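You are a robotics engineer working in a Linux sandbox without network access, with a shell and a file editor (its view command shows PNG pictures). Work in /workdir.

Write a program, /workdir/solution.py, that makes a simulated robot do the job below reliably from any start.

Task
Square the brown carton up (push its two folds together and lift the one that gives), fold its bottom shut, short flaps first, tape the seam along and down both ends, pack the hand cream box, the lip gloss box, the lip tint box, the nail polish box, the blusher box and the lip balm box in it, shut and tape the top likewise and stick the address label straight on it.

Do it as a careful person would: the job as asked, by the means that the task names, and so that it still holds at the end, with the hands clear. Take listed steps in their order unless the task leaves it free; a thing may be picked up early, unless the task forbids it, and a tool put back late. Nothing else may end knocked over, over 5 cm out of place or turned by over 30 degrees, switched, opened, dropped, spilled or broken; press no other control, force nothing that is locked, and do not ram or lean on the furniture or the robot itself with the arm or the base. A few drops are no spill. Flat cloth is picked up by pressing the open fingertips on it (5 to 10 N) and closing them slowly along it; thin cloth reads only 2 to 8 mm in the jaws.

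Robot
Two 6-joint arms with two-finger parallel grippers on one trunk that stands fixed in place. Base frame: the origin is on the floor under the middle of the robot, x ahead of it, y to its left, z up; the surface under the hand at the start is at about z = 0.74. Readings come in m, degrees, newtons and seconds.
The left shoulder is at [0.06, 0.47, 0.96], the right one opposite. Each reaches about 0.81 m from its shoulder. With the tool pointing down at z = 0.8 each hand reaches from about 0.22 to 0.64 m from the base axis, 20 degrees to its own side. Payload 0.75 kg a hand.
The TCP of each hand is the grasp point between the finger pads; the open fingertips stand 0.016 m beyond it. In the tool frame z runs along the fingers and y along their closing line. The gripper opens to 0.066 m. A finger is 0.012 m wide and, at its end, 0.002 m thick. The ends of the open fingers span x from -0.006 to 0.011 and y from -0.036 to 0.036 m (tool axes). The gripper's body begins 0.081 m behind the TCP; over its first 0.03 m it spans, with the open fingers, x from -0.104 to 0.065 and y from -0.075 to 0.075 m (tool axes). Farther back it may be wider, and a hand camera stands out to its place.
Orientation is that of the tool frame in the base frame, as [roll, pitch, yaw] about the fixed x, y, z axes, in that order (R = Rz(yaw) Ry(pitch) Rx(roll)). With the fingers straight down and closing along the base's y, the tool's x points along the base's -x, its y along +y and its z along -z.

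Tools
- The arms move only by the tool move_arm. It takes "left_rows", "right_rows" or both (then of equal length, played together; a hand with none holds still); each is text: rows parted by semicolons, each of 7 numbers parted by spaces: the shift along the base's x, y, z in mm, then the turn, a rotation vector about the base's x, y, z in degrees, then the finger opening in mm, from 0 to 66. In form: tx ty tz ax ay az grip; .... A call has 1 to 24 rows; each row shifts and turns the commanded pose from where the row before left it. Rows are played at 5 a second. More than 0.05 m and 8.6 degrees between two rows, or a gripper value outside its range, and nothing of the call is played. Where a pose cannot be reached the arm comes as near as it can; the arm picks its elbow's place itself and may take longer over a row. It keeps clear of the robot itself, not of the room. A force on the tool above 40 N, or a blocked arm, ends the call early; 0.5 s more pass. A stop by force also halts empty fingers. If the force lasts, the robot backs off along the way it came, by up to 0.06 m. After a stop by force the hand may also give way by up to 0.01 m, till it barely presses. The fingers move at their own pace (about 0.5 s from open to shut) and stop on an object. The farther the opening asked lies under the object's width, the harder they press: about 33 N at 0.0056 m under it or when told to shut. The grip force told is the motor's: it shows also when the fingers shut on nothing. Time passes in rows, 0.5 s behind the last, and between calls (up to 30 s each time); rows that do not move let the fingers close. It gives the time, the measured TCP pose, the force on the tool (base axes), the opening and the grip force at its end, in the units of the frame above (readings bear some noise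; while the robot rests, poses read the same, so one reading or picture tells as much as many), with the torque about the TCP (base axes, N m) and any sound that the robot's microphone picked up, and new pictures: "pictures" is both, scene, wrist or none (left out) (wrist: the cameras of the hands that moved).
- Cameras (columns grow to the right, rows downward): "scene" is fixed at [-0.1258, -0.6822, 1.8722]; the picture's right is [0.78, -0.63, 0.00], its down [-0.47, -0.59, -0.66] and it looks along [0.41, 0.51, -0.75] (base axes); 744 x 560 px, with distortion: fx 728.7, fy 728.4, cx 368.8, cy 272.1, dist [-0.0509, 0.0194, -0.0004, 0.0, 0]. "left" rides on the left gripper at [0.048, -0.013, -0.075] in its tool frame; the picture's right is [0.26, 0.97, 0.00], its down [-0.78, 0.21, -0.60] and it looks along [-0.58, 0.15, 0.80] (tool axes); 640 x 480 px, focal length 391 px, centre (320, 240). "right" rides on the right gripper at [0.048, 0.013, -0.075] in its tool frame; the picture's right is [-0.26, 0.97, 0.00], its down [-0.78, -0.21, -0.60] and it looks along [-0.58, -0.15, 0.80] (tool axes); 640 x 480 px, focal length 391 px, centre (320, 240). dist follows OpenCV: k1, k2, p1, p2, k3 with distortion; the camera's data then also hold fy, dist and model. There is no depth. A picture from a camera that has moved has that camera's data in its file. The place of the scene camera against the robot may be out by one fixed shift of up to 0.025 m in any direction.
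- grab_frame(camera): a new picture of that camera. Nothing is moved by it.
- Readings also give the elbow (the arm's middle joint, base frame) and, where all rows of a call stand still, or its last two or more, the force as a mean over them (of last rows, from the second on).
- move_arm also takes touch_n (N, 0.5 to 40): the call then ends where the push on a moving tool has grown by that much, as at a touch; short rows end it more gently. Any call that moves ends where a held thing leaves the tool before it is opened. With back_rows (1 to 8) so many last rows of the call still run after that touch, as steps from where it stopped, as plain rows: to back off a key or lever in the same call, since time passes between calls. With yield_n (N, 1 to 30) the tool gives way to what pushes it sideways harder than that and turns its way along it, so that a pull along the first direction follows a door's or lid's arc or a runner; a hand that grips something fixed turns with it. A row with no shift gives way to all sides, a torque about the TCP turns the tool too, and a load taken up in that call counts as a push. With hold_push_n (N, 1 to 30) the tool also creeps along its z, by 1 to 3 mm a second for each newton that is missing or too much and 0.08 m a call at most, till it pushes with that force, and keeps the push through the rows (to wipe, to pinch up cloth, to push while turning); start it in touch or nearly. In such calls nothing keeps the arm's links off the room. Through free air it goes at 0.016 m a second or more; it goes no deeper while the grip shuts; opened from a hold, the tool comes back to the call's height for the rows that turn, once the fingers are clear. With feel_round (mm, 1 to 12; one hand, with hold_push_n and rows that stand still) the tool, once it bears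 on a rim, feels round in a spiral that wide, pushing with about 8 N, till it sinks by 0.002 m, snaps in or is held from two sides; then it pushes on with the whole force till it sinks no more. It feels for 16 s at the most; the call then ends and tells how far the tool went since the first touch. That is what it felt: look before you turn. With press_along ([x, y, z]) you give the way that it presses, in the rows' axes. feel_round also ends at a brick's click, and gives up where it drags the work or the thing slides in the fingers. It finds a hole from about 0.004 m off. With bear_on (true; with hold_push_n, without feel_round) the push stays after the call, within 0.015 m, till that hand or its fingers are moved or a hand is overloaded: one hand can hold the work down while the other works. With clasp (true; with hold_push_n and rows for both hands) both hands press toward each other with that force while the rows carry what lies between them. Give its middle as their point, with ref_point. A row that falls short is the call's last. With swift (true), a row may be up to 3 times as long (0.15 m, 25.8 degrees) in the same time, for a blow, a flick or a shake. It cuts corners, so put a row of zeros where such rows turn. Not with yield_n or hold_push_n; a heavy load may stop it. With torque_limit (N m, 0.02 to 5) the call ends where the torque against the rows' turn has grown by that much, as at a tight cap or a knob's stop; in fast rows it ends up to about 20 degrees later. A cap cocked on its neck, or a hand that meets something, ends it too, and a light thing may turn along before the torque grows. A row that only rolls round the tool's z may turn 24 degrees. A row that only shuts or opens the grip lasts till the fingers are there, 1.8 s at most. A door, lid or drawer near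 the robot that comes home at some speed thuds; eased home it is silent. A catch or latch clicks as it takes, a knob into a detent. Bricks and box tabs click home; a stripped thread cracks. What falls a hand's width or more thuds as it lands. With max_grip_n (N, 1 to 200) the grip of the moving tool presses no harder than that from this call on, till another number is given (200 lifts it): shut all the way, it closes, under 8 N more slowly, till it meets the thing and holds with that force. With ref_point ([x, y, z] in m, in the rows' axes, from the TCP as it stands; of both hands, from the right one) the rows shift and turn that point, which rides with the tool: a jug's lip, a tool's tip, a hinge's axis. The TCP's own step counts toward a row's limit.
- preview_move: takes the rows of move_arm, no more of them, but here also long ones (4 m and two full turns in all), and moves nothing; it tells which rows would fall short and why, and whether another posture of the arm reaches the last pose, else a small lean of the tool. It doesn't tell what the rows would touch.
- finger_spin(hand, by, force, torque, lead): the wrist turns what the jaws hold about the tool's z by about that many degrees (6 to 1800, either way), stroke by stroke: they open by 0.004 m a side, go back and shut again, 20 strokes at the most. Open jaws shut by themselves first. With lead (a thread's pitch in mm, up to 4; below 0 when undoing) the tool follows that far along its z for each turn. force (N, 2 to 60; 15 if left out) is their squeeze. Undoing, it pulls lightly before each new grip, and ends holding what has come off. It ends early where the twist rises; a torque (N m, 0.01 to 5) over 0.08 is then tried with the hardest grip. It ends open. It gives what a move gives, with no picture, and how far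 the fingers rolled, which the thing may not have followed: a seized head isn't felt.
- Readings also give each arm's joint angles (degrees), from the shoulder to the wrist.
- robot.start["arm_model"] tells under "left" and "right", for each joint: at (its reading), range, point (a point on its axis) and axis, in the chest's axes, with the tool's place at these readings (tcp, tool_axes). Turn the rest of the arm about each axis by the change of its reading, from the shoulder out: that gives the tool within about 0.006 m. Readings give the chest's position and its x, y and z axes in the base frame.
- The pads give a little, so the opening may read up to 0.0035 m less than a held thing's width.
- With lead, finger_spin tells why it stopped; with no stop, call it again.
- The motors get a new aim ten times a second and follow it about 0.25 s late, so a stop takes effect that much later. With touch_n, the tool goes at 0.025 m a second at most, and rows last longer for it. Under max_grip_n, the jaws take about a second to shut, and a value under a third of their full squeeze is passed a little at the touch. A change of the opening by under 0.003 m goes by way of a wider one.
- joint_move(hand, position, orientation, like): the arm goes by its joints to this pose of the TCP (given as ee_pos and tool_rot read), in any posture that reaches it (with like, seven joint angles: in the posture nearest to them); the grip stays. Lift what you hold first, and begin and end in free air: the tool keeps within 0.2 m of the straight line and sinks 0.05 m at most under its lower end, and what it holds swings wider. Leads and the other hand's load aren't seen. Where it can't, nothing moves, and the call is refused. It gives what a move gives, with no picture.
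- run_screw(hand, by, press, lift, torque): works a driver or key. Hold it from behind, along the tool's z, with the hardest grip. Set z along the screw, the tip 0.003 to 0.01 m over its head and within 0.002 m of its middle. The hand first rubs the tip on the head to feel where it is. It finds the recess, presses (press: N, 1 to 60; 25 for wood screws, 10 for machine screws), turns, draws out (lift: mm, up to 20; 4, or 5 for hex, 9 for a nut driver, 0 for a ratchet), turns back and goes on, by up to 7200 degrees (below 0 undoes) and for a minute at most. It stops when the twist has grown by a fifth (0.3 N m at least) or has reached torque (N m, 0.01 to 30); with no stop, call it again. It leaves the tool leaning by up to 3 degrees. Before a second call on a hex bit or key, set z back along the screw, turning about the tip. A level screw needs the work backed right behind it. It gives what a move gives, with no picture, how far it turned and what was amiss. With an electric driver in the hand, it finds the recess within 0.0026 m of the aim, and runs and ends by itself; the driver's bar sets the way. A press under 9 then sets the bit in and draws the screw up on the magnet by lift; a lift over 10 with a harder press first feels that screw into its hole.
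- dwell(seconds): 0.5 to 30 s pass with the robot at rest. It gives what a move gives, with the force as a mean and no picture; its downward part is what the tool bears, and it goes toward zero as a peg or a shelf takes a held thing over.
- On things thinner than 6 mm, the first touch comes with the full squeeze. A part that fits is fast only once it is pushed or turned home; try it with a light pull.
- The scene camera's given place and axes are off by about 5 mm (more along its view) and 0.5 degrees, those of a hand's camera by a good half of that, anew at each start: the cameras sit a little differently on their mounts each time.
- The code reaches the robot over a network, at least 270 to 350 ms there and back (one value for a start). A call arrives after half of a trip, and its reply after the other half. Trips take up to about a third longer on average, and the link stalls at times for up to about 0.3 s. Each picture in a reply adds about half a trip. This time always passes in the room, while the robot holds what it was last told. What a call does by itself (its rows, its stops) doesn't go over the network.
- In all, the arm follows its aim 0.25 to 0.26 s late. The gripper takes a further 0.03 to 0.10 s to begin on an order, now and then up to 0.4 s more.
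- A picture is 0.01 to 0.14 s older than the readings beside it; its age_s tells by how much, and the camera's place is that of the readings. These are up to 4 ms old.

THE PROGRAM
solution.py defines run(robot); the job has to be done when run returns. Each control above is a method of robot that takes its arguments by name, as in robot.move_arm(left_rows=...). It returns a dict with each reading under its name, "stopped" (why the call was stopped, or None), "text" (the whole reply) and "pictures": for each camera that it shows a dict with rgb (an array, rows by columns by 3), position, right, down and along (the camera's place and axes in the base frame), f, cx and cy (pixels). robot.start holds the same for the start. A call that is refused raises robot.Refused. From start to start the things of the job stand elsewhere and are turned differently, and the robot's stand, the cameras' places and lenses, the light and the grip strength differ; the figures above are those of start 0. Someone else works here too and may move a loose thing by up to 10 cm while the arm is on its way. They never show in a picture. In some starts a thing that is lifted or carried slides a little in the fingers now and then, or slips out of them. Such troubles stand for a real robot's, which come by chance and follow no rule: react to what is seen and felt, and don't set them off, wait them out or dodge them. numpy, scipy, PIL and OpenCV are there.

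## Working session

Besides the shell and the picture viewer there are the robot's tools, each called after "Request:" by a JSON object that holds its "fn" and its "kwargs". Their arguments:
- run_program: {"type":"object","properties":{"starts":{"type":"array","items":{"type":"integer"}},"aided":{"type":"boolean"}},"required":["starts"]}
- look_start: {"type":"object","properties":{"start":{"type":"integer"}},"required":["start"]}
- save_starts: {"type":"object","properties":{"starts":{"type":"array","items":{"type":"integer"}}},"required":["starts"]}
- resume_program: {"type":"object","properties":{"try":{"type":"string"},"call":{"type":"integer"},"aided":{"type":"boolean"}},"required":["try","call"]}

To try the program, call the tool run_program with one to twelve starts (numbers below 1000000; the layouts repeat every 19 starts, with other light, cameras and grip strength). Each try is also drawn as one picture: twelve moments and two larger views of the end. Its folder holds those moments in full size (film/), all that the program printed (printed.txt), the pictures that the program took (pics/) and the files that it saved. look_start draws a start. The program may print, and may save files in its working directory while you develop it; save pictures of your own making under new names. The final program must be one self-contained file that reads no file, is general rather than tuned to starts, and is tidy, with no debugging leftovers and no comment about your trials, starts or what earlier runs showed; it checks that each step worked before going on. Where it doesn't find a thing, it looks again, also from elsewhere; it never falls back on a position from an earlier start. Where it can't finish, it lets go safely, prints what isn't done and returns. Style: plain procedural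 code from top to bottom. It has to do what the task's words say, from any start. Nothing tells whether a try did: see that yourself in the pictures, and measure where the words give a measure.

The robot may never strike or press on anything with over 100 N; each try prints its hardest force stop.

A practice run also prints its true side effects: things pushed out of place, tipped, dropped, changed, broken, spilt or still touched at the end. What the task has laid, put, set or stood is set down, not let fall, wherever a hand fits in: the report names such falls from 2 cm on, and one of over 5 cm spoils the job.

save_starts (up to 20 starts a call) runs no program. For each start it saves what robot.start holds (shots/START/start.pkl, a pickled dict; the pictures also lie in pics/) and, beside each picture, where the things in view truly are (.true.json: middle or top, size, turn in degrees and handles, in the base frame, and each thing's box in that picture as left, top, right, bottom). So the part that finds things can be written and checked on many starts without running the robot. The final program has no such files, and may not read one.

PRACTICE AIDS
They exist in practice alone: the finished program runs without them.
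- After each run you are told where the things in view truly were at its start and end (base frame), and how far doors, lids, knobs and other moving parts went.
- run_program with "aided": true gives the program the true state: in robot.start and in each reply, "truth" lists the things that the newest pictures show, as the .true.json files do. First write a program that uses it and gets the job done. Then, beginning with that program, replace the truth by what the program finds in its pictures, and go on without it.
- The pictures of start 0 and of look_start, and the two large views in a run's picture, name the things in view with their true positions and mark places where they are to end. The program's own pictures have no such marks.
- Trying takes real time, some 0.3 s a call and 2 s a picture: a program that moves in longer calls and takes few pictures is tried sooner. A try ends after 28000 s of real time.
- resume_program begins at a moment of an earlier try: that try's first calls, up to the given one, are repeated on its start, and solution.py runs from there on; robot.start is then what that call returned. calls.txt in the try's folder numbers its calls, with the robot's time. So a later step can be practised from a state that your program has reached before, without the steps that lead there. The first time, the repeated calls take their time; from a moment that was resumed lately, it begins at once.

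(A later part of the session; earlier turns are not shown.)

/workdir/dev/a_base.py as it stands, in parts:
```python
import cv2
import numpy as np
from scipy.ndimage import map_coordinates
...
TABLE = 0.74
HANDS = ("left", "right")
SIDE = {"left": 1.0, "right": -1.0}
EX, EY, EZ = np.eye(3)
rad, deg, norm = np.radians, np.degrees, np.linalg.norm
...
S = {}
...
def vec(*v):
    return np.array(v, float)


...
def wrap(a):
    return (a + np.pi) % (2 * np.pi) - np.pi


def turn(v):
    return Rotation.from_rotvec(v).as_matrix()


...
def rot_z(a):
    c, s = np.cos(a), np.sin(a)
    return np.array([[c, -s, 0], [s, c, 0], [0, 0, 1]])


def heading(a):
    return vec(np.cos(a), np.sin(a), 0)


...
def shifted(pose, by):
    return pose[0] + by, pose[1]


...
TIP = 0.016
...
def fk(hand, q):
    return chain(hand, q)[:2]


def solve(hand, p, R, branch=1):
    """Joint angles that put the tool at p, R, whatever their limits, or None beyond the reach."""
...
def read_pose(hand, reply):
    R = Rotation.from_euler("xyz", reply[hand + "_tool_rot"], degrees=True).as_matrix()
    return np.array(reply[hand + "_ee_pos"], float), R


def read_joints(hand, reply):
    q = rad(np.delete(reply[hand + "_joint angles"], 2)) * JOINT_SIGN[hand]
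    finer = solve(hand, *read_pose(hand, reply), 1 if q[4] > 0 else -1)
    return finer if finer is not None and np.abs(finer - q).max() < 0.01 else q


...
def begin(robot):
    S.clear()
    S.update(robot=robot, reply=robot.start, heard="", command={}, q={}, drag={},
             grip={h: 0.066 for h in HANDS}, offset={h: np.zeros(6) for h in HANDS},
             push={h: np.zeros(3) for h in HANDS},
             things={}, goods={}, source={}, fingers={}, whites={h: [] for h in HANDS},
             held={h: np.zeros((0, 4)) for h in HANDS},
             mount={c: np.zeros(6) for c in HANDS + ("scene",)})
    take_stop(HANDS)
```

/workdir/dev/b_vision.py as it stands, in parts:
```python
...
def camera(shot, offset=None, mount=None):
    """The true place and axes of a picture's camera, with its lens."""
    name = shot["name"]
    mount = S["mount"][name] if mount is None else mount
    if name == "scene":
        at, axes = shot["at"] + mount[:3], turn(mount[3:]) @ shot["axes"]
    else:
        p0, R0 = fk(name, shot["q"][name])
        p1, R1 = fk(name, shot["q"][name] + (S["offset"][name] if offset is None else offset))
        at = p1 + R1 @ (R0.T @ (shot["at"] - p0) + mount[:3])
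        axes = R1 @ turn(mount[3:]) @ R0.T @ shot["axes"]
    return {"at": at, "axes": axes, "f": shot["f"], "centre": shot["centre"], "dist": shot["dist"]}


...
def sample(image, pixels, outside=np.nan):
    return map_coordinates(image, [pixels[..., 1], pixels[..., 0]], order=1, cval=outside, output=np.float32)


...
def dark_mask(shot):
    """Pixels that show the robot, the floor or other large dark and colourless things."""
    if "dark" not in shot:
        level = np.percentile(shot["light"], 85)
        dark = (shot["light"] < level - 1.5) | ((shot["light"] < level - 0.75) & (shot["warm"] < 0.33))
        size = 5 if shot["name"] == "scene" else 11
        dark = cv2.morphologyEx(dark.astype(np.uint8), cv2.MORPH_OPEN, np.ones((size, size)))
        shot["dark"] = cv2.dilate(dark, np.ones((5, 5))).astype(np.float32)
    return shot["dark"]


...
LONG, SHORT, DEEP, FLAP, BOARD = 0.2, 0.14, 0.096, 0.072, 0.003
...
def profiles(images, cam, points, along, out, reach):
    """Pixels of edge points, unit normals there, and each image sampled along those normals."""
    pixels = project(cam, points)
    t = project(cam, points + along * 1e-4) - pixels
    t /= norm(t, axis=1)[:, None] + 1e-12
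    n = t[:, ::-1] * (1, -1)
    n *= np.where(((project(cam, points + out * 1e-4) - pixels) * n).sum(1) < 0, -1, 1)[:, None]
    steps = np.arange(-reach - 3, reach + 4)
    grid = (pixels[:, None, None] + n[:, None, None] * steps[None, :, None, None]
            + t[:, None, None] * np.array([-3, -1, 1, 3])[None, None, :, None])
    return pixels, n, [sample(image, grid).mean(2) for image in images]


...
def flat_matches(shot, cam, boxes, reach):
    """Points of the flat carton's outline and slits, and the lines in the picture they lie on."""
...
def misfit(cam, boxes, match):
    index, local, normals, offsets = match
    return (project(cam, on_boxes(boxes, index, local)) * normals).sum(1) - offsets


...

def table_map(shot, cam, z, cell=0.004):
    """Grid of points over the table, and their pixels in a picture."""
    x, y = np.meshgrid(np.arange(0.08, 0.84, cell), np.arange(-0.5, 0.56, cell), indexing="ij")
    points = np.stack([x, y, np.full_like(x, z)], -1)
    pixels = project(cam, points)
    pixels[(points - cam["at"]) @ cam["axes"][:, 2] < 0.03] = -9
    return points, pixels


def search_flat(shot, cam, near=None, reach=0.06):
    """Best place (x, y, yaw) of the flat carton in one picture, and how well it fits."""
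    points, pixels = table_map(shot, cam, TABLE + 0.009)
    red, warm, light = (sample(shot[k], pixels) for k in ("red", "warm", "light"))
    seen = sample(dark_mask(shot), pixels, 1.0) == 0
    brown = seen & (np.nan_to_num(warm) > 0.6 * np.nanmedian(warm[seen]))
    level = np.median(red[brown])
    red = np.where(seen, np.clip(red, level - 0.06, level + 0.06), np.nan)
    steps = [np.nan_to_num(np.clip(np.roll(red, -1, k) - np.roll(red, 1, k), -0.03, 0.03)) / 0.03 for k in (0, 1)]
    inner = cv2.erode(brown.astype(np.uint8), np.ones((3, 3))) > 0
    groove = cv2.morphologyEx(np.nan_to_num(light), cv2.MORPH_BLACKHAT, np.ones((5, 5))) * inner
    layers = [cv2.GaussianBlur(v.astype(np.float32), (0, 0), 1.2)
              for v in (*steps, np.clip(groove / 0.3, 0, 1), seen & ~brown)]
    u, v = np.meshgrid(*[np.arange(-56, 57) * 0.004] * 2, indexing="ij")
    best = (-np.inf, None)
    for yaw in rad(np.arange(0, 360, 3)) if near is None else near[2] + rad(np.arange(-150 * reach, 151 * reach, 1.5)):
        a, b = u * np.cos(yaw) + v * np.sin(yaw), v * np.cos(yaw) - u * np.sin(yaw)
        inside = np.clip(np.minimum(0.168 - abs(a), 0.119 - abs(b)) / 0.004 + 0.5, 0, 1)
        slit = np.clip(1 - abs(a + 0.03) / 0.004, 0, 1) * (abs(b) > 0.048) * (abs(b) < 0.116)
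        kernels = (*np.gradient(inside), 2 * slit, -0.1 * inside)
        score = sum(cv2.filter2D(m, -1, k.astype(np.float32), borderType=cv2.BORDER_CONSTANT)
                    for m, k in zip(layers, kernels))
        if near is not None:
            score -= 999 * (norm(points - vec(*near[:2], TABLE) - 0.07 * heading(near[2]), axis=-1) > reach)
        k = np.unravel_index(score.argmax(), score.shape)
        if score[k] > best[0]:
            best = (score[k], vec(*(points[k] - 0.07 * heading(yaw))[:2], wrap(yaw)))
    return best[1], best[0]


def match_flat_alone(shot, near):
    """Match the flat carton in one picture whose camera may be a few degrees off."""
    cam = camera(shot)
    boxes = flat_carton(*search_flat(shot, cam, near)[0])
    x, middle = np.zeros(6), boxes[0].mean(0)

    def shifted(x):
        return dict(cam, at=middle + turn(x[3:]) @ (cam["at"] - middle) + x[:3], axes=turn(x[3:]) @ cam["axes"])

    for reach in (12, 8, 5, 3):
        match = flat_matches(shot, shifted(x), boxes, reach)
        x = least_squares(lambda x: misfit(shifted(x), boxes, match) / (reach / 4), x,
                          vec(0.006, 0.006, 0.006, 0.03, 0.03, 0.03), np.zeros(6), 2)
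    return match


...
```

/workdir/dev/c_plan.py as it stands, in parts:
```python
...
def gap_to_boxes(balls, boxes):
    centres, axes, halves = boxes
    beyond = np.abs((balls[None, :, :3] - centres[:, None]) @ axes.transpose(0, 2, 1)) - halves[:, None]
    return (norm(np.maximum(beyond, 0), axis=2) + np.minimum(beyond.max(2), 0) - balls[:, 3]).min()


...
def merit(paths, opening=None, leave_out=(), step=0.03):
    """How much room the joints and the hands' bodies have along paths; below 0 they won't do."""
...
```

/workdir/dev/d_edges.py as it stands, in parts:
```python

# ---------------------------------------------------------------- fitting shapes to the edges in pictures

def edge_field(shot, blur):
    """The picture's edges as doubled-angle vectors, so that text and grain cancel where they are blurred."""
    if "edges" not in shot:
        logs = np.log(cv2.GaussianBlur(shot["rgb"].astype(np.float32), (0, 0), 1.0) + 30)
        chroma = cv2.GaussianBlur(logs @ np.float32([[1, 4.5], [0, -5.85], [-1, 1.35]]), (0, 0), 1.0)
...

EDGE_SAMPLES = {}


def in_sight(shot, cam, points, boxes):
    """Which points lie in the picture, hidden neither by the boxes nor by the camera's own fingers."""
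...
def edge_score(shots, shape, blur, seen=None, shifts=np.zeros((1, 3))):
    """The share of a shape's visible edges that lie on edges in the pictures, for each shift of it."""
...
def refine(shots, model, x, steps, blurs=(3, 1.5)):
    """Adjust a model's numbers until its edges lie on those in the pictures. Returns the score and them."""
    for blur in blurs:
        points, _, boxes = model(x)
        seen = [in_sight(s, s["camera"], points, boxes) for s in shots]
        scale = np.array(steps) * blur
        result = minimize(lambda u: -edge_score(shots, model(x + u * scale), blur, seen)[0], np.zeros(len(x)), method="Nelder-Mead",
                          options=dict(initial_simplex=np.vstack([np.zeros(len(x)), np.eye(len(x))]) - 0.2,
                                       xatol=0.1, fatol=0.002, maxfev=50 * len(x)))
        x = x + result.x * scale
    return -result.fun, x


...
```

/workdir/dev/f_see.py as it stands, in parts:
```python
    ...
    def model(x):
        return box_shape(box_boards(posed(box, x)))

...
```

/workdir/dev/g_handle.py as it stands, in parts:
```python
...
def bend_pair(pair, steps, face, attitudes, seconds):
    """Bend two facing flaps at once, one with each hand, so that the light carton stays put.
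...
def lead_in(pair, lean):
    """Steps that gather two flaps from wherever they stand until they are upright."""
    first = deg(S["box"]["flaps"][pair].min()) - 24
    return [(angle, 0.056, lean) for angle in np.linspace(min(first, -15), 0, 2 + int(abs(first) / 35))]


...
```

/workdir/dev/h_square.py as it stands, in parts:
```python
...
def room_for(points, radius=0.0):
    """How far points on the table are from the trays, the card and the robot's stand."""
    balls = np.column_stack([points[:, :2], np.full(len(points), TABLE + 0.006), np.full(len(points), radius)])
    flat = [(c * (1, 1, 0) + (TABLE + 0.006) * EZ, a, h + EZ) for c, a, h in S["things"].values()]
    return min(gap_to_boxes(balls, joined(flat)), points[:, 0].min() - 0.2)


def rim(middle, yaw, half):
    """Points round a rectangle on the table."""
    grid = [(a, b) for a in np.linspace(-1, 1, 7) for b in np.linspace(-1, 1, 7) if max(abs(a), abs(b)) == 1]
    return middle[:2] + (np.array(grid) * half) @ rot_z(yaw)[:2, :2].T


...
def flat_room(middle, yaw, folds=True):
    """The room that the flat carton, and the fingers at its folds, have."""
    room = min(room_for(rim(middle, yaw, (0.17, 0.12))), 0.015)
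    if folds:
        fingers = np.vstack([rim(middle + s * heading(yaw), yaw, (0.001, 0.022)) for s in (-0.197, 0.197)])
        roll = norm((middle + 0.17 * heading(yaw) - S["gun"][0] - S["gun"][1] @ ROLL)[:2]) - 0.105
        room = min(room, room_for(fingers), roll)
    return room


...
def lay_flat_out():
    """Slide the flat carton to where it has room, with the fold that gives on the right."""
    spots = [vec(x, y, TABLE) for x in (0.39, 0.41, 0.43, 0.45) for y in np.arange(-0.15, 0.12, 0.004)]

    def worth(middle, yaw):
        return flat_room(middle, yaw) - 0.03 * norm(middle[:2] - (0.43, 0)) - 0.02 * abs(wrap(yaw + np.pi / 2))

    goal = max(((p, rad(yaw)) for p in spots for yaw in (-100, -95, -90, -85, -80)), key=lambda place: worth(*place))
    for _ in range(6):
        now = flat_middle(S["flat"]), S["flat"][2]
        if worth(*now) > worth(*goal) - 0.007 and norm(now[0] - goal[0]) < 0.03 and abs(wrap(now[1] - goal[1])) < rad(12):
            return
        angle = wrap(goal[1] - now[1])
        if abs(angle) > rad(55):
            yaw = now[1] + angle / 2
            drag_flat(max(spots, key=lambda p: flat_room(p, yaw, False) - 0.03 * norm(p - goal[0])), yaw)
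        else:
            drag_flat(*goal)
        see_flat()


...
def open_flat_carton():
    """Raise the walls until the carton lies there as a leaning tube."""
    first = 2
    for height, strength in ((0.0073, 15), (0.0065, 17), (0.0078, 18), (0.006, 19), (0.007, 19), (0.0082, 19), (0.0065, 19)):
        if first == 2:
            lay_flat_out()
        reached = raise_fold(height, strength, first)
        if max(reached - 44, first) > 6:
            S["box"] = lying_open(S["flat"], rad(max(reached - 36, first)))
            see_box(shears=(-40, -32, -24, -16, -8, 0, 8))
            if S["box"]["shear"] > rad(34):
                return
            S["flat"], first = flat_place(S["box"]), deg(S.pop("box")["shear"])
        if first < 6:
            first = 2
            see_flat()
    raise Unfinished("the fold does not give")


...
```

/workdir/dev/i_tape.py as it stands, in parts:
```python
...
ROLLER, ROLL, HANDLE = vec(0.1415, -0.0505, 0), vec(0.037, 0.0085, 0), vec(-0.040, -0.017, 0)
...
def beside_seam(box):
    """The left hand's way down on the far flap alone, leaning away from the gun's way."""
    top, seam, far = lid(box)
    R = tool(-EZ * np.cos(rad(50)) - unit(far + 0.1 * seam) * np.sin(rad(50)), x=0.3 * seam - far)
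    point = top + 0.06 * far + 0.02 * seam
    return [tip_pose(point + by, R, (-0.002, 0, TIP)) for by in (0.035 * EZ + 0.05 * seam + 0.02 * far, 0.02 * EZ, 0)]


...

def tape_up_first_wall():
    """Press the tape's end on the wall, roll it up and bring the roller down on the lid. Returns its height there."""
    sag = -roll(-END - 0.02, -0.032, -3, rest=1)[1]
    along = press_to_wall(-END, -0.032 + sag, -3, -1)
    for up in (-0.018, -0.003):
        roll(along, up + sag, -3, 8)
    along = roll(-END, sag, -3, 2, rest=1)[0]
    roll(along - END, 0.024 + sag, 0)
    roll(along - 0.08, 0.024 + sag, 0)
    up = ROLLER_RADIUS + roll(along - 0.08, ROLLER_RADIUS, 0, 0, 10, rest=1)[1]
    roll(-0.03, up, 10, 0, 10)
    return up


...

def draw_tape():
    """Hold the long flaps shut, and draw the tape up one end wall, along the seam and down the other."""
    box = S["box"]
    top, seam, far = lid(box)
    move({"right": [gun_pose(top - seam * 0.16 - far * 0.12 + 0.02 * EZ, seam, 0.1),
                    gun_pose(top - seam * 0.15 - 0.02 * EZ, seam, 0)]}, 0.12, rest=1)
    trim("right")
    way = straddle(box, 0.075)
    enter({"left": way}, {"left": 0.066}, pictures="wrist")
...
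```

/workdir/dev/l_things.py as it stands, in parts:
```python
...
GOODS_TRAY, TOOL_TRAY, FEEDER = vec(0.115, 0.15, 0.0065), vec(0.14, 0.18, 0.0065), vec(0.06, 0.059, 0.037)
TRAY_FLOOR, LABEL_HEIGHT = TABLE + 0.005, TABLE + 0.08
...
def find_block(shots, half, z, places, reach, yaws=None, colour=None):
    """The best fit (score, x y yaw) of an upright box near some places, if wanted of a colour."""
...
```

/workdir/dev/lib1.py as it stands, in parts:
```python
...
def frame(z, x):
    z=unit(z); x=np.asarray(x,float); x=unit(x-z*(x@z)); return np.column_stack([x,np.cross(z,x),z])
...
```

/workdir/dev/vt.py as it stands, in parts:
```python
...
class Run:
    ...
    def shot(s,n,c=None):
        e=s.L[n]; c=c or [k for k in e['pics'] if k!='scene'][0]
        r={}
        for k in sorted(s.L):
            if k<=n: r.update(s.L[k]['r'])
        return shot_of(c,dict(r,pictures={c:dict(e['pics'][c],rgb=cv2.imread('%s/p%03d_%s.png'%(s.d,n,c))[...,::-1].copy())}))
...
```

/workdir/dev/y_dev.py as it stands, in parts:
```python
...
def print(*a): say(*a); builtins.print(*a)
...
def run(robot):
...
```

```bash
cd /workdir/dev; cat y_dev.py
```

```text
# ================= dev harness
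import sys, builtins, pickle, json, os, time, glob, traceback
np.set_printoptions(precision=4, suppress=True, linewidth=220)
LOG=[]; N=[0]
_call=call
def call(name, **a):
    r=_call(name, **a); N[0]+=1
    for t in r.get('truth') or []: S.setdefault('seen',{})[t['name']]=t
    LOG.append(dict(n=N[0],name=name,args=a,r={k:v for k,v in r.items() if k!='pictures'},pics={c:{k:v for k,v in p.items() if k!='rgb'} for c,p in (r.get('pictures') or {}).items()},
        q=dict(S['q']),command=dict(S['command']),drag=dict(S['drag']),offset=dict(S['offset']),mount=dict(S['mount']),S=pickle.dumps({k:v for k,v in S.items() if k not in('robot','reply','fingers','seen')})))
    for c,p in (r.get('pictures') or {}).items(): cv2.imwrite('p%03d_%s.png'%(N[0],c),np.ascontiguousarray(p['rgb'][...,::-1]))
    odd=[l for l in r['text'].split('\n') if not l.startswith(('left_','right_','time_s','chest','taken','stops so far','left joints','right joints','pictures')) and l.strip()]
    if odd: say('[%d]'%N[0],' | '.join(odd)[:260])
    return r
OUT=[]
def say(*a):
    with open('out.txt','a') as f: f.write(' '.join(str(v) for v in a)+'\n')
def print(*a): say(*a); builtins.print(*a)
def ckpt(name):
    st={k:v for k,v in S.items() if k not in('robot','reply')}
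    pickle.dump((N[0],st),open('ck_%s.pkl'%name,'wb')); say('CKPT',name,'call',N[0],'t',S['reply']['time_s'])
def load(robot,path):
    n,st=pickle.load(open(path,'rb')); S.clear(); S.update(st); S['robot']=robot; S['reply']=robot.start; N[0]=n; S.setdefault('push',{h:np.zeros(3) for h in HANDS})
def T(name):
    for t in S['reply'].get('truth') or []:
        if t['name']==name: return t
SEEN={}
def tr(tag=''):
    o=[]
    for t in S['reply'].get('truth') or []:
        n=t['name']
        if n=='brown carton': o.insert(0,'carton %s yaw %s tilt %s'%(t['centre'],t['yaw'],t['tilt']))
        elif 'now' in t: o.append(''.join(w[0] if w not in('back','bottom') else w[:2] for w in n.split()[2:])+'=%.0f'%t['now'])
    say('   T',tag,'#%d'%N[0],' '.join(o[:1]+sorted(o[1:])))
def sh(h,tag=''):
    p,R=where(h); a=aim(h)
    say(tag,'#%d'%N[0],h[0],'t',S['reply']['time_s'],'p',p.round(3),'err',((p-a[0])*1000).round(1),deg(turn_of(R@a[1].T)).round(1),'F',S['reply'][h+'_ft_force'],S['reply'][h+'_torque'],'w',width(h))
def wall():
    for n in('right','left'):
        w=T('brown carton %s wall'%n)
        if w: return w['now']
    w=T('brown carton back wall'); return 180-w['now'] if w else None
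def pics(*cs):
    for c in cs: call('grab_frame',camera=c)
def watchdog():
    import threading
    def watch():
        n,t=N[0],time.process_time()
        while True:
            time.sleep(2)
            if N[0]!=n: n,t=N[0],time.process_time()
            if time.process_time()-t>150 or N[0]>2500: say('WATCHDOG'); pickle.dump(LOG,open('log.pkl','wb')); os._exit(3)
    threading.Thread(target=watch,daemon=True).start()
FIRST,LAST,RESUME=0,99,None
_run=run
def staged(k,words,step):
    def f():
        t=time.process_time(); say('=== STEP',k,words)
        step()
        if k==0: set_off()
        ckpt('s%d'%k); say('    cpu %.0f'%(time.process_time()-t))
    return words,f
def run(robot):
    global STEPS,begin
    watchdog()
    try:
        if robot.start['time_s']!=0:
            d=glob.glob('/workdir/runs/%s'%RESUME[0])[0]
            if isinstance(RESUME[1],str): load(robot,d+'/ck_%s.pkl'%RESUME[1])
            else:
                e=[e for e in pickle.load(open(d+'/log.pkl','rb')) if e['n']==RESUME[1]][0]
                S.clear(); S.update(pickle.loads(e['S'])); S['fingers']=pickle.load(open(d+'/ck_s0.pkl','rb'))[1]['fingers']; S['robot']=robot; S['reply']={**e['r'],**robot.start}; N[0]=e['n']
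                if e['r']['stopped']: take_stop(HANDS)
            begin=lambda r:None
        STEPS=[staged(k,*s) for k,s in enumerate(STEPS)][FIRST:LAST]
        _run(robot)
    except Exception: say(traceback.format_exc()); builtins.print('CRASH',traceback.format_exc()[-300:])
    finally:
        try: ckpt('end')
        finally: pickle.dump(LOG,open('log.pkl','wb'))
def tg(*names):
    for n in names:
        t=T(n); say('   ',n,t and {k:v for k,v in t.items() if k not in('name','box','size')})
def extra():
    known=('hand cream','lip ','nail','blusher','address','brown carton','label feeder','white','red tape gun')
    for t in S['reply'].get('truth') or []:
        if not t['name'].startswith(known): say('   X',{k:v for k,v in t.items() if k!='box'})
def gs(tag=''):
    t=T('red tape gun'); h='right'; p,R=where(h); a=aim(h); c=T('brown carton')
    say(tag,'#%d'%N[0],'err',((p-a[0])*1000).round(1),deg(turn_of(R@a[1].T)).round(1),'F',S['reply'][h+'_ft_force'],'w',width(h),'gun',t and (t['centre'],t['yaw'],t['tilt']),'cart',c and (c['centre'],c['yaw'],c['tilt'])); extra()
NAMES=['front','right','back','left']
def truth_box(tag=''):
    off=S.get('off',vec(0.005,0.003,0))
    """carton state from the truth of the newest pictures"""
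    old=S.get('tbox') or dict(shear=np.pi/2,flaps=np.zeros(8))
    fl=old['flaps'].copy(); w=wall(); shear=rad(w) if w else old['shear']
    items=[(0,T('brown carton'))]+[(k,T('brown carton %s wall'%NAMES[k])) for k in (1,2,3)]
    for e,end in enumerate(('bottom','top')):
        for k in range(4):
            t=T('brown carton %s %s flap'%(NAMES[k],end)); items.append((4+4*e+k,t))
            if t: fl[4*e+k]=rad(t['now'])
    b=dict(at=np.zeros(3),R=np.eye(3),shear=shear,flaps=fl); C,A,H=box_boards(b)
    P=[];Q=[]
    for k,t in items:
        if t:
            P.append(C[k]); Q.append(t['centre'])
            if k>=4: P.append(C[k]-A[k,1]*FLAP/2); Q.append(t['pivot'])
    if len(P)<3: say('   #%d'%N[0],tag); return old
    P=np.array(P);Q=np.array(Q); R=Rotation.align_vectors(Q-Q.mean(0),P-P.mean(0))[0].as_matrix()
    b['R']=R; b['at']=Q.mean(0)-R@P.mean(0)+off; S['tbox']=b
    say('   #%d'%N[0],tag,'box',ints(b['at']*1000),'X%.0f/%.0f'%(deg(bearing(R[:,0])),deg(np.arcsin(R[2,0]))),'Yz%.0f'%deg(np.arcsin(np.clip(R[2,1],-1,1))),'sh%.0f'%deg(shear),ints(deg(fl)))
    return b
def level(b):
    """snap the pose to rest on the table"""
    R=b['R']; k=np.abs(R[2]).argmax(); v=R[:,k]*np.sign(R[2,k]); a=np.cross(v,EZ)
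    return dict(b,R=turn(a)@R)

def truth_things():
    for t in json.load(open('/workdir/dev/things11.json')):
        S['things'][t['name']]=block(vec(*t['centre'])+(0.005,0.003,0),rad(t['yaw']),np.array(t['size'])/2)
def why(paths,leave_out=('carton',),opening=None):
    boxes=surroundings(leave_out)
    for h,path in paths.items():
        for pose in path:
            q=solve(h,*pose)
            say('  why',h,pose[0].round(3),'z',pose[1][:,2].round(2),None if q is None else (deg(q).round().astype(int),'gap %.3f'%gap_to_boxes(balls_of(h,q,fingers=False),boxes)))
_best_of=best_of
def best_of(candidates,enough=0.02,**o):
    candidates=list(candidates)
    try:
        r=_best_of(candidates,enough,**o); m=merit(r,**o)
        if m<0.006 or 'MOCK' not in globals(): say('   best',sys._getframe(1).f_code.co_name,[c is r for c in candidates].index(True),'%.3f'%m)
        return r
    except Unfinished:
        for c in candidates[:int(os.environ.get('WHY',2))]: say('cand'); why(c,o.get('leave_out',()))
        raise
_way_to=way_to
def way_to(hand,goal,beside,opening,*a):
    t=time.process_time(); w=_way_to(hand,goal,beside,opening,*a)
    if w is None or time.process_time()-t>1:
        g=lambda q:'%s box %.3f arm %.3f'%(deg(q).round().astype(int),gap_to_boxes(balls_of(hand,q,opening),surroundings()),gap_between(balls_of(hand,q,opening),beside))
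        say('  way',hand,'NONE' if w is None else len(w),'%.1fs'%(time.process_time()-t),g(S['q'][hand]),'->',g(goal))
    return w
def truth_hold(apply=False):
    t=T('red tape gun')
    if not t or 'handles' not in t: say('   no gun truth'); return
    p,R=where('right'); off=S.get('off',vec(0.005,0.003,0)); c=vec(*t['centre'])+off; d=vec(*t['centre'])-t['handles'][0]
    Rg=Rotation.align_vectors([d/0.095,R[:,1]*np.sign(gun_hold(0)[1][1,1])],[vec(0.0935,0.0173,0)/0.095,EY],weights=[1,0.05])[0].as_matrix()
    hold=Rg.T@(p-c),Rg.T@R; z=hold[1][:,2]
    say('   hold gamma %.0f'%deg(np.arctan2(z[0],-z[2])),'tip',((hold[0]+hold[1]@vec(0.003,0,TIP-0.003))*1000).round(),'twist %.0f'%deg(hold[1][0,1]),'roller',(c+Rg@ROLLER).round(3),'tilt',t['tilt'])
    if apply and 'MOCK' not in globals(): hold_gun(hold)
def sync_box():
    b=level(truth_box())
    if 'MOCK' not in globals(): S['box']=b
def gg(tag=''):
    h='right'; p,R=where(h); a=aim(h); top,seam,far=lid(S['box']); t=T('brown carton inside')
    e=(p-a[0])*1000
    say(tag,'#%d'%N[0],'err s/f/z',np.round([e@seam,e@far,e[2]],1),deg(turn_of(R@a[1].T)).round(1),'F',np.round([np.dot(S['reply'][h+'_ft_force'],v) for v in(seam,far,EZ)],1),'w',width(h)); extra()

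def ints(v): return '['+' '.join('%.0f'%x for x in v)+']'
def st(): truth_box(tag=' '.join(h[0]+ints((where(h)[0]-aim(h)[0])*1000) for h in HANDS))
def gd(name):
    t=T(name); b=S['tbox']
    if t:
        d=vec(*t['centre'])+S.get('off',vec(0.005,0.003,0))-b['at']; s=long_axis(b)
        say('   ',name,ints(1000*vec(d@s,d@np.cross(s,EZ),t['foot_top_z'][0])),'yaw',t['yaw'],'tilt',t['tilt'],'w',width('left'))

def lt():
    t=T('address label'); top,seam,far=lid(S['box'])
    if t: d=vec(*t['centre'])+S.get('off',0)-top; say('   label #%d'%N[0],'s/f/h',ints(1000*vec(d@seam,d@far,d[2])),'yaw',t['yaw'],'seam %.0f'%deg(bearing(seam)),'tilt',t['tilt'],t['foot_top_z'],'w',width('right'))

def aided(): return bool(S['reply'].get('truth')) and 'MOCK' not in globals()
def set_off():
    c=S.get('seen',{}).get('brown carton')
    S['off']=vec(*(S['flat'][:2]-c['centre'][:2]),0) if c and 'MOCK' not in globals() else np.zeros(3)
    say('off',ints(S['off']*1000),'flat',S['flat'][:2],'%.1f'%deg(S['flat'][2]),c and c['yaw'])
def watch(name,after):
    f=globals()[name]
    def g(*a,**k):
        r=f(*a,**k)
        try: after(r,*a,**k)
        except Exception: say('LOGFAIL',name,traceback.format_exc()[-200:])
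        return r
    globals()[name]=g
def who(): return sys._getframe(3).f_code.co_name
def boxtxt(b): return 'box %s X%.0f Yz%.0f sh%.0f %s'%(ints(b['at']*1000),deg(bearing(b['R'][:,0])),deg(np.arcsin(np.clip(b['R'][2,1],-1,1))),deg(b['shear']),ints(deg(b['flaps'])))
def _move(r,paths,*a,**k):
    w=who()
    if w=='roll' or 'MOCK' in globals(): return
    tag=w+' '+' '.join(h[0]+ints(lag(h)*1000) for h in paths)
    if w in('pick_up','set_down'): say('   #%d'%N[0],tag,'w',width('left'))
    elif w in('take_label','stick_label'): say('   #%d'%N[0],tag); lt()
    elif w in('take_gun','put_gun_back'): t=T('red tape gun'); say('   #%d'%N[0],tag,'w',width('right'),t and (t['centre'],t['yaw'],t['tilt']))
    else: truth_box(tag)
watch('move',_move)
def _roll(r,along,up,lean,*a,**k):
    if 'MOCK' in globals(): return
    say('   #%d roll'%N[0],ints([along*1000,up*1000,lean]),'miss',ints(np.array(r)*1000),'far %.0f'%(1000*lag('right')@lid(S['box'])[2]),'w',width('right'),S['reply']['heard'])
    if aided() and k.get('rest')==1: truth_hold(); truth_box()
watch('roll',_roll)
watch('calibrate',lambda r,*a: say('fits',ints(r[2]),*[ints(deg(r[0][h][0])*10) for h in r[0]]))
watch('fit_box',lambda r,shots,box,reach,*a: say('   fit %.2f reach %.2f'%(r[0],reach),boxtxt(r[1])))
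watch('see_box',lambda r,*a,**k: (say('SEEN #%d'%N[0],who(),boxtxt(S['box'])),aided() and truth_box('   true')))
watch('see_flat',lambda r: say('FLAT #%d'%N[0],S['flat'][:2],'%.1f'%deg(S['flat'][2]),T('brown carton') and (T('brown carton')['centre']+S['off'],T('brown carton')['yaw'])))
def _err(name,p): t=T(name); return t and (ints(1000*(p[:2]-t['centre'][:2]-S.get('off',np.zeros(3))[:2])),t['yaw'])
watch('find_gun',lambda r,*a: say('   #%d gun %.2f'%(N[0],r[0]),r[1] and (ints(r[1][0]*1000),'%.1f'%deg(bearing(r[1][1][:,0])),_err('red tape gun',r[1][0]))))
watch('find_label',lambda r,*a: say('   #%d label %.2f'%(N[0],r[0]),ints(r[1][0]*1000),'%.1f'%(deg(r[1][1])-90),_err('address label',r[1][0])))
def _hold(r,*a):
    z=r[1][1][:,2]; say('   #%d HOLD %.2f gamma %.0f'%(N[0],r[0],deg(np.arctan2(z[0],-z[2]))),ints((r[1][0]+r[1][1]@vec(0.003,0,TIP-0.003))*1000))
    if aided(): truth_hold()
watch('find_hold',_hold)
def _block(r,shots,half,z,places,reach,yaws=None,colour=None):
    say('   #%d'%N[0],who(),colour or '','%.2f'%r[0],r[1] is not None and (ints(r[1][:2]*1000),'%.0f'%deg(r[1][2]),colour and _err(colour,r[1])))
watch('find_block',_block)
watch('taped',lambda r,*a: say('   taped',''.join('01'[int(v)] for v in r)))
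for _n in('label_in_hand','label_on_feeder','lies_in_carton','raise_fold'): watch(_n,lambda r,*a,_n=_n: say('  ',_n,r))
watch('taping_place',lambda r: say('taping place',r[0][0],'%.0f'%deg(r[0][1]),'room %.3f now %.3f'%(r[1],taping_room(S['box']))))
watch('set_down',lambda r,name,put: say('PUT',name,inside()))
def inside():
    c=T('brown carton inside'); o=[]
    if not c: return
    y=rad(c['yaw']); s=heading(y)[:2]*np.sign(np.sin(y)); f=vec(s[1],-s[0])
    for n in GOODS:
        t=T(n)
        if t:
            d=vec(*t['centre'][:2])-c['top'][:2]
            if norm(d)<0.13: o.append('%s %d,%d,%d y%d t%d'%(n.split()[-2],d@s*1000,d@f*1000,t['foot_top_z'][0]*1000-746,(t['yaw']-c['yaw']+90)%180-90,t['tilt']))
    return '; '.join(o)
watch('follow_carton',lambda r,put: aided() and truth_box('   true'))
watch('drag_flat',lambda r,m,yaw: say('drag to',m,'%.0f'%deg(yaw),'room %.3f'%flat_room(m,yaw)))
```

```bash
cd /workdir/dev; mkdir -p bak1; cp [a-m]_*.py y_dev.py bak1/
cat > /tmp/tidy.py <<'EOF'
def rep(f,a,b):
    s=open(f).read(); assert s.count(a)==1,(f,a,s.count(a)); open(f,'w').write(s.replace(a,b))
rep('a_base.py','import cv2\n','''"""Square a carton up, tape its bottom, pack six boxes in it, tape its top and stick the label on.

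The hands' cameras find everything, by fitting the things' known shapes to the edges in their
pictures. The first pictures of the flat carton also calibrate both arms. The joints are soft,
so each command allows for sag, friction and the push that is wanted. After each step the work
is looked at again, and a step that has not taken is repeated. Lengths are in m, in the base frame.
"""
import cv2
''')
rep('a_base.py','''    finer = solve(hand, *read_pose(hand, reply), 1 if q[4] > 0 else -1)
    return finer if finer is not None and np.abs(finer - q).max() < 0.01 else q''','''    exact = solve(hand, *read_pose(hand, reply), 1 if q[4] > 0 else -1)
    return exact if exact is not None and np.abs(exact - q).max() < 0.01 else q''')
rep('a_base.py','mount={c: np.zeros(6) for c in HANDS + ("scene",)})','mount={h: np.zeros(6) for h in HANDS})')
rep('b_vision.py','''    if name == "scene":
        at, axes = shot["at"] + mount[:3], turn(mount[3:]) @ shot["axes"]
    else:
        p0, R0 = fk(name, shot["q"][name])
        p1, R1 = fk(name, shot["q"][name] + (S["offset"][name] if offset is None else offset))
        at = p1 + R1 @ (R0.T @ (shot["at"] - p0) + mount[:3])
        axes = R1 @ turn(mount[3:]) @ R0.T @ shot["axes"]
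''','''    p0, R0 = fk(name, shot["q"][name])
    p1, R1 = fk(name, shot["q"][name] + (S["offset"][name] if offset is None else offset))
    at = p1 + R1 @ (R0.T @ (shot["at"] - p0) + mount[:3])
    axes = R1 @ turn(mount[3:]) @ R0.T @ shot["axes"]
''')
rep('b_vision.py','''        size = 5 if shot["name"] == "scene" else 11
        dark = cv2.morphologyEx(dark.astype(np.uint8), cv2.MORPH_OPEN, np.ones((size, size)))''','''        dark = cv2.morphologyEx(dark.astype(np.uint8), cv2.MORPH_OPEN, np.ones((11, 11)))''')
rep('b_vision.py','''    grid = (pixels[:, None, None] + n[:, None, None] * steps[None, :, None, None]
            + t[:, None, None] * np.array([-3, -1, 1, 3])[None, None, :, None])
    return pixels, n, [sample(image, grid).mean(2) for image in images]''','''    strips = (pixels[:, None, None] + n[:, None, None] * steps[None, :, None, None]
              + t[:, None, None] * np.array([-3, -1, 1, 3])[None, None, :, None])
    return pixels, n, [sample(image, strips).mean(2) for image in images]''')
rep('b_vision.py','def table_map(shot, cam, z, cell=0.004):','def table_map(cam, z, cell=0.004):')
rep('b_vision.py','table_map(shot, cam, TABLE + 0.009)','table_map(cam, TABLE + 0.009)')
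rep('b_vision.py','    def shifted(x):','    def nudged(x):')
rep('b_vision.py','flat_matches(shot, shifted(x), boxes, reach)','flat_matches(shot, nudged(x), boxes, reach)')
rep('b_vision.py','misfit(shifted(x), boxes, match)','misfit(nudged(x), boxes, match)')
rep('d_edges.py','''

EDGE_SAMPLES = {}
''','')
rep('d_edges.py','''in pictures

def edge_field''','''in pictures

EDGE_SAMPLES = {}


def edge_field''')
rep('d_edges.py','''        result = minimize(lambda u: -edge_score(shots, model(x + u * scale), blur, seen)[0], np.zeros(len(x)), method="Nelder-Mead",
                          options=dict(initial_simplex=np.vstack([np.zeros(len(x)), np.eye(len(x))]) - 0.2,
                                       xatol=0.1, fatol=0.002, maxfev=50 * len(x)))''','''        simplex = np.vstack([np.zeros(len(x)), np.eye(len(x))]) - 0.2
        result = minimize(lambda u: -edge_score(shots, model(x + u * scale), blur, seen)[0], np.zeros(len(x)),
                          method="Nelder-Mead",
                          options=dict(initial_simplex=simplex, xatol=0.1, fatol=0.002, maxfev=50 * len(x)))''')
rep('h_square.py','''    grid = [(a, b) for a in np.linspace(-1, 1, 7) for b in np.linspace(-1, 1, 7) if max(abs(a), abs(b)) == 1]
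    return middle[:2] + (np.array(grid) * half)''','''    square = [(a, b) for a in np.linspace(-1, 1, 7) for b in np.linspace(-1, 1, 7) if max(abs(a), abs(b)) == 1]
    return middle[:2] + (np.array(square) * half)''')
rep('h_square.py','''        roll = norm((middle + 0.17 * heading(yaw) - S["gun"][0] - S["gun"][1] @ ROLL)[:2]) - 0.105
        room = min(room, room_for(fingers), roll)''','''        to_gun = norm((middle + 0.17 * heading(yaw) - S["gun"][0] - S["gun"][1] @ ROLL)[:2]) - 0.105
        room = min(room, room_for(fingers), to_gun)''')
s=open('i_tape.py').read()
a=s.index('def tape_up_first_wall'); b=s.index('def draw_tape')
import re
s=s[:a]+re.sub(r'\bsag\b','droop',s[a:b])+s[b:]
open('i_tape.py','w').write(s)
EOF
python3 /tmp/tidy.py; awk 'length>120{print FILENAME":"FNR": "$0}' [a-m]_*.py
```

```text
f_see.py:23:     return dict(box, at=vec(x[0], x[1], box["at"][2] + (np.sin(x[3]) - np.sin(box["shear"])) * SHORT / 2 * box["R"][2, 2]),
g_handle.py:49:     way = [tip_pose(carried((point, R), box, s)[0], turn(share * turn_of(s["R"] @ box["R"].T)) @ R, (0.003 - 0.005 * flip, 0, TIP))
g_handle.py:77:                      at=box["at"] + (place - box["at"]) * (1, 1, 0) * k / count + lift * EZ) for k in range(1, count + 1)]
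g_handle.py:78:     attitudes = [(np.pi / 2, rad(a), 1, angle / 2 + rad(off), 0) for off in (0, -10, -20, -30, 10, -40, -50) for a in (55, 62, 70)]
g_handle.py:92:     attitudes = [(rad(lean), rad(a), flip, 0, 0.88) for flip in (1, -1) for a in (45, 35, 55) for lean in (90, 75, 60, 45)]
g_handle.py:168:         R = tool(inward * np.tan(rad(lean)) - EZ - sideways, x=-inward if (flap % 2 == 1) == (face > 0) else inward) @ rot_z(roll)
g_handle.py:190:     paths = best_of((paths for _, paths in sorted(candidates, key=lambda item: item[0])), 0.008, opening=0.0, leave_out=("carton",))
g_handle.py:216:     steps = [(20, 0.055, 35), (45, 0.052, 35), (70, 0.047, 35), (95, 0.04, 35), (130, 0.025, 30), (148, 0.022, 25), (151, 0.022, 24)]
g_handle.py:224:     bend_pair(pair, lead_in(pair, 30) + steps, 1, [(slant, roll) for roll in (0, -20, 20, -40, 40) for slant in (0, 15, 30)], 12)
h_square.py:65:         if worth(*now) > worth(*goal) - 0.007 and norm(now[0] - goal[0]) < 0.03 and abs(wrap(now[1] - goal[1])) < rad(12):
h_square.py:119:     steps = [(7, 12), (7, strength), (13, strength - 1), (20, 11.5), (28, 10), (37, 8), (49, 6.5), (62, 5.5), (70, 5.5), (78, 6), (86, 6)]
h_square.py:176:                      for offset in (0.06, 0.07) for lean in (35, 42, 28) for flip in (1, -1)), leave_out=("carton",), opening=0.0)
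h_square.py:203:     for height, strength in ((0.0073, 15), (0.0065, 17), (0.0078, 18), (0.006, 19), (0.007, 19), (0.0082, 19), (0.0065, 19)):
i_tape.py:14:     parts = (((-0.088, -0.017, 0), (0.065, 0.016, 0.016)), (ROLL, (0.054, 0.054, 0.03)), ((0.115, -0.03, 0), (0.04, 0.035, 0.03)))
i_tape.py:37:         way = [grasp, shifted(grasp, 0.06 * EZ + 0.01 * R[:, 0]), shifted(grasp, 0.15 * EZ + 0.04 * R[:, 0]), (up, grasp[1])]
i_tape.py:142:     for paths, step in (({"right": way}, 0.2), ({"left": beside_seam(box)}, 0.03), ({"left": straddle(box, 0.075)}, 0.03)):
j_pack.py:39:     rooms = {(rad(tilt), flip): min(0.006, *(merit({"left": way}) for way in carrying_ways(name, place, rad(tilt), flip)))
j_pack.py:135:     places = [(vec(x, y, TABLE + size[2] / 2 + 0.002), -np.pi / 2, np.eye(3)) for y in (0.3, 0.36, 0.24) for x in (0.26, 0.24, 0.28)]
k_label.py:11:     ahead, up = along * np.cos(rad(pitch)) - EZ * np.sin(rad(pitch)), along * np.sin(rad(pitch)) + EZ * np.cos(rad(pitch))
k_label.py:20:     take = [shifted(grasp, up * EZ - back * along) for back, up in ((0.03, 0.03), (0.03, 0), (0, 0), (0.02, 0.02), (0.03, 0.12))]
k_label.py:22:            for back, up in ((0.019, 0.13), (0.019, 0.06), (0.029, 0.035), (0.036, 0.012), (0.076, 0.02), (0.126, 0.052))]
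l_things.py:47:     return max(sample(colour_mask(s, colour).astype(np.float32), project(s["camera"], points), 0.0).mean() for s in shots)
l_things.py:77:     return centre + radius * np.column_stack([np.cos(a), np.sin(a), 0 * a]), np.column_stack([-np.sin(a), np.cos(a), 0 * a])
l_things.py:91:         lines += [line(p - face, p + face, 8) for p in (ROLL - 0.055 * EX, ROLL + 0.055 * EX, ROLLER + ROLLER_RADIUS * EX)]
l_things.py:102:     """The best fit (score, place and axes) of the gun lying on its side, near a guess or with a red patch for its hub."""
l_things.py:147:     starts = [vec(pitch, a, b) for pitch in rad(np.arange(8, 64, 2)) for a in (-0.014, -0.007, 0, 0.007) for b in (-0.007, 0, 0.007)]
l_things.py:159:     return [vec(x, y * SIDE[hand], TABLE) for x, y in ((0.47, 0.32), (0.45, 0.48), (0.47, 0.17), (0.32, 0.35), (0.6, 0.33), (0.33, 0.1))]
l_things.py:198:     beside = "goods tray" in S["things"] and gap_to_boxes(vec(x[0], x[1], TRAY_FLOOR, 0)[None], S["things"]["goods tray"]) > 0
l_things.py:248:     _, x = find_block(shots[:3], GOODS_TRAY, TABLE + GOODS_TRAY[2], [np.median([at for at, _ in S["goods"].values()], 0)], 0.06)
```

```bash
cd /workdir/dev; cat > /tmp/tidy2.py <<'EOF'
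def rep(f,a,b):
    s=open(f).read(); assert s.count(a)==1,(f,a,s.count(a)); open(f,'w').write(s.replace(a,b))
def brk(f,a,b,n): rep(f,a+' '+b,a+'\n'+' '*n+b)
rep('f_see.py','''    return dict(box, at=vec(x[0], x[1], box["at"][2] + (np.sin(x[3]) - np.sin(box["shear"])) * SHORT / 2 * box["R"][2, 2]),
                R=rot_z(x[2]) @ box["R"], shear=x[3])''','''    z = box["at"][2] + (np.sin(x[3]) - np.sin(box["shear"])) * SHORT / 2 * box["R"][2, 2]
    return dict(box, at=vec(x[0], x[1], z), R=rot_z(x[2]) @ box["R"], shear=x[3])''')
rep('g_handle.py','''@ R, (0.003 - 0.005 * flip, 0, TIP))
           for s in stations]''','''@ R,
                    (0.003 - 0.005 * flip, 0, TIP)) for s in stations]''')
brk('g_handle.py','k / count + lift * EZ)','for k in range(1, count + 1)]',16)
brk('g_handle.py','angle / 2 + rad(off), 0)','for off in',17)
brk('g_handle.py','flip, 0, 0.88)','for flip in',17)
brk('g_handle.py','- EZ - sideways,','x=-inward if',17)
brk('g_handle.py','item[0])), 0.008,','opening=0.0',20)
brk('g_handle.py','(95, 0.04, 35),','(130, 0.025',13)
rep('g_handle.py','''    bend_pair(pair, lead_in(pair, 30) + steps, 1, [(slant, roll) for roll in (0, -20, 20, -40, 40) for slant in (0, 15, 30)], 12)''','''    attitudes = [(slant, roll) for roll in (0, -20, 20, -40, 40) for slant in (0, 15, 30)]
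    bend_pair(pair, lead_in(pair, 30) + steps, 1, attitudes, 12)''')
rep('h_square.py','''        if worth(*now) > worth(*goal) - 0.007 and norm(now[0] - goal[0]) < 0.03 and abs(wrap(now[1] - goal[1])) < rad(12):
            return
        angle = wrap(goal[1] - now[1])
''','''        angle = wrap(goal[1] - now[1])
        if worth(*now) > worth(*goal) - 0.007 and norm(now[0] - goal[0]) < 0.03 and abs(angle) < rad(12):
            return
''')
brk('h_square.py','(28, 10), (37, 8),','(49, 6.5)',13)
brk('h_square.py','for flip in (1, -1)),','leave_out=("carton",), opening=0.0)',20)
rep('h_square.py','''    first = 2
    for height, strength in ((0.0073, 15), (0.0065, 17), (0.0078, 18), (0.006, 19), (0.007, 19), (0.0082, 19), (0.0065, 19)):''','''    first = 2
    for height, strength in ((0.0073, 15), (0.0065, 17), (0.0078, 18), (0.006, 19), (0.007, 19), (0.0082, 19),
                             (0.0065, 19)):''')
brk('i_tape.py','(0.054, 0.054, 0.03)),','((0.115',13)
brk('i_tape.py','0.15 * EZ + 0.04 * R[:, 0]),','(up, grasp[1])]',15)
brk('i_tape.py','({"left": beside_seam(box)}, 0.03),','({"left": straddle',24)
brk('j_pack.py','*(merit({"left": way})','for way in carrying_ways',45)
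brk('j_pack.py','-np.pi / 2, np.eye(3))','for y in',14)
rep('k_label.py','''    ahead, up = along * np.cos(rad(pitch)) - EZ * np.sin(rad(pitch)), along * np.sin(rad(pitch)) + EZ * np.cos(rad(pitch))
''','''    c, s = np.cos(rad(pitch)), np.sin(rad(pitch))
    ahead, up = along * c - EZ * s, along * s + EZ * c
''')
brk('k_label.py','up * EZ - back * along)','for back, up in',12)
brk('k_label.py','(0.036, 0.012),','(0.076, 0.02)',28)
brk('l_things.py','points), 0.0).mean()','for s in shots)',15)
rep('l_things.py','''    return centre + radius * np.column_stack([np.cos(a), np.sin(a), 0 * a]), np.column_stack([-np.sin(a), np.cos(a), 0 * a])''','''    spokes = np.column_stack([np.cos(a), np.sin(a), 0 * a])
    return centre + radius * spokes, np.cross(EZ, spokes)''')
brk('l_things.py','p + face, 8)','for p in (ROLL',18)
rep('l_things.py','near a guess or with a red patch for its hub.','near a guess or round a red patch, its hub.')
brk('l_things.py','rad(np.arange(8, 64, 2))','for a in',14)
brk('l_things.py','y * SIDE[hand], TABLE)','for x, y in',12)
rep('l_things.py','''    beside = "goods tray" in S["things"] and gap_to_boxes(vec(x[0], x[1], TRAY_FLOOR, 0)[None], S["things"]["goods tray"]) > 0''','''    tray = S["things"].get("goods tray")
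    beside = tray is not None and gap_to_boxes(vec(x[0], x[1], TRAY_FLOOR, 0)[None], tray) > 0''')
rep('l_things.py','''    _, x = find_block(shots[:3], GOODS_TRAY, TABLE + GOODS_TRAY[2], [np.median([at for at, _ in S["goods"].values()], 0)], 0.06)''','''    middle = np.median([at for at, _ in S["goods"].values()], 0)
    _, x = find_block(shots[:3], GOODS_TRAY, TABLE + GOODS_TRAY[2], [middle], 0.06)''')
EOF
python3 /tmp/tidy2.py; awk 'length>120{print FILENAME":"FNR": "$0}' [a-m]_*.py
cat [a-m]_*.py > /tmp/final.py; python3 - <<'EOF'
import ast,re
s=open('/tmp/final.py').read(); t=ast.parse(s)
names=[]
for n in t.body:
    if isinstance(n,(ast.FunctionDef,ast.ClassDef)): names.append(n.name)
    elif isinstance(n,ast.Assign):
        for x in ast.walk(n.targets[0]):
            if isinstance(x,ast.Name): names.append(x.id)
used=[x.id for x in ast.walk(t) if isinstance(x,ast.Name) and isinstance(x.ctx,ast.Load)]
print('unused',[n for n in names if n not in used], 'dups',[n for n in set(names) if names.count(n)>1])
EOF
python3 -m pyflakes /tmp/final.py 2>&1 | head; ./mk.sh x40.py; GAMMA=48 ./allmock.sh 0 6 8 13
```

```text
unused ['run'] dups []
python3.13: No module named pyflakes
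0:  TP [ 0.385 -0.006 ] 150 room 0.015 TP [0.385 0.006 ] 150 room 0.015 call 420 t 1060.8 packgap 0.107 cpu ['0', '0', '2', '1', '0', '1', '3', '1', '1', '1'] 
6:  TP [0.37 0.006 ] 150 room 0.005 TP [0.385 0.018 ] 150 room 0.015 call 405 t 1017.8 packgap 0.116 cpu ['0', '0', '2', '2', '1', '1', '2', '1', '1', '1'] 
8:  TP [ 0.385 -0.018 ] 150 room 0.015 call 428 t 1075.1 packgap 0.131 cpu ['0', '0', '2', '1', '1', '1', '3', '1', '1', '1'] 
13:  TP [0.37 0.006 ] 150 room 0.005 TP [0.385 0.018 ] 150 room 0.015 call 409 t 1029.7 packgap 0.118 cpu ['0', '0', '3', '3', '1', '1', '3', '1', '0', '0'] 
```

```bash
cd /workdir/dev; free -m; nproc; df -h /workdir | tail -1; python3 - <<'EOF'
import subprocess,resource,os
subprocess.run('GAMMA=48 MD=/tmp/mock3 python3 mock.py 3 >/dev/null 2>&1',shell=True)
print(resource.getrusage(resource.RUSAGE_CHILDREN).ru_maxrss/1024,'MB')
EOF
for d in /workdir/runs/059_*; do echo $d $(stat -c %y $d/p0*_left.png 2>/dev/null | sort | head -1 | cut -c12-19) $(stat -c %y $d/out.txt | cut -c12-19); done; du -sh /workdir/runs
```

```text
               total        used        free      shared  buff/cache   available
Mem:            3984         349        3394          13         474        3635
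Swap:              0           0           0
2
/dev/vda        252G   13G   69G  16% /
157.83984375 MB
/workdir/runs/059_start57 12:19:51 13:15:49
/workdir/runs/059_start59 12:20:18 13:16:21
/workdir/runs/059_start60 12:20:56 12:55:58
/workdir/runs/059_start62 12:20:51 13:17:16
/workdir/runs/059_start64 12:20:16 12:37:14
/workdir/runs/059_start67 12:20:53 12:49:09
/workdir/runs/059_start68 12:20:21 12:37:14
/workdir/runs/059_start69 12:19:50 12:49:09
/workdir/runs/059_start70 12:19:51 12:26:53
/workdir/runs/059_start72 12:19:50 13:04:34
/workdir/runs/059_start74 12:20:49 12:49:06
/workdir/runs/059_start75 12:20:17 12:37:14
10G	/workdir/runs
```

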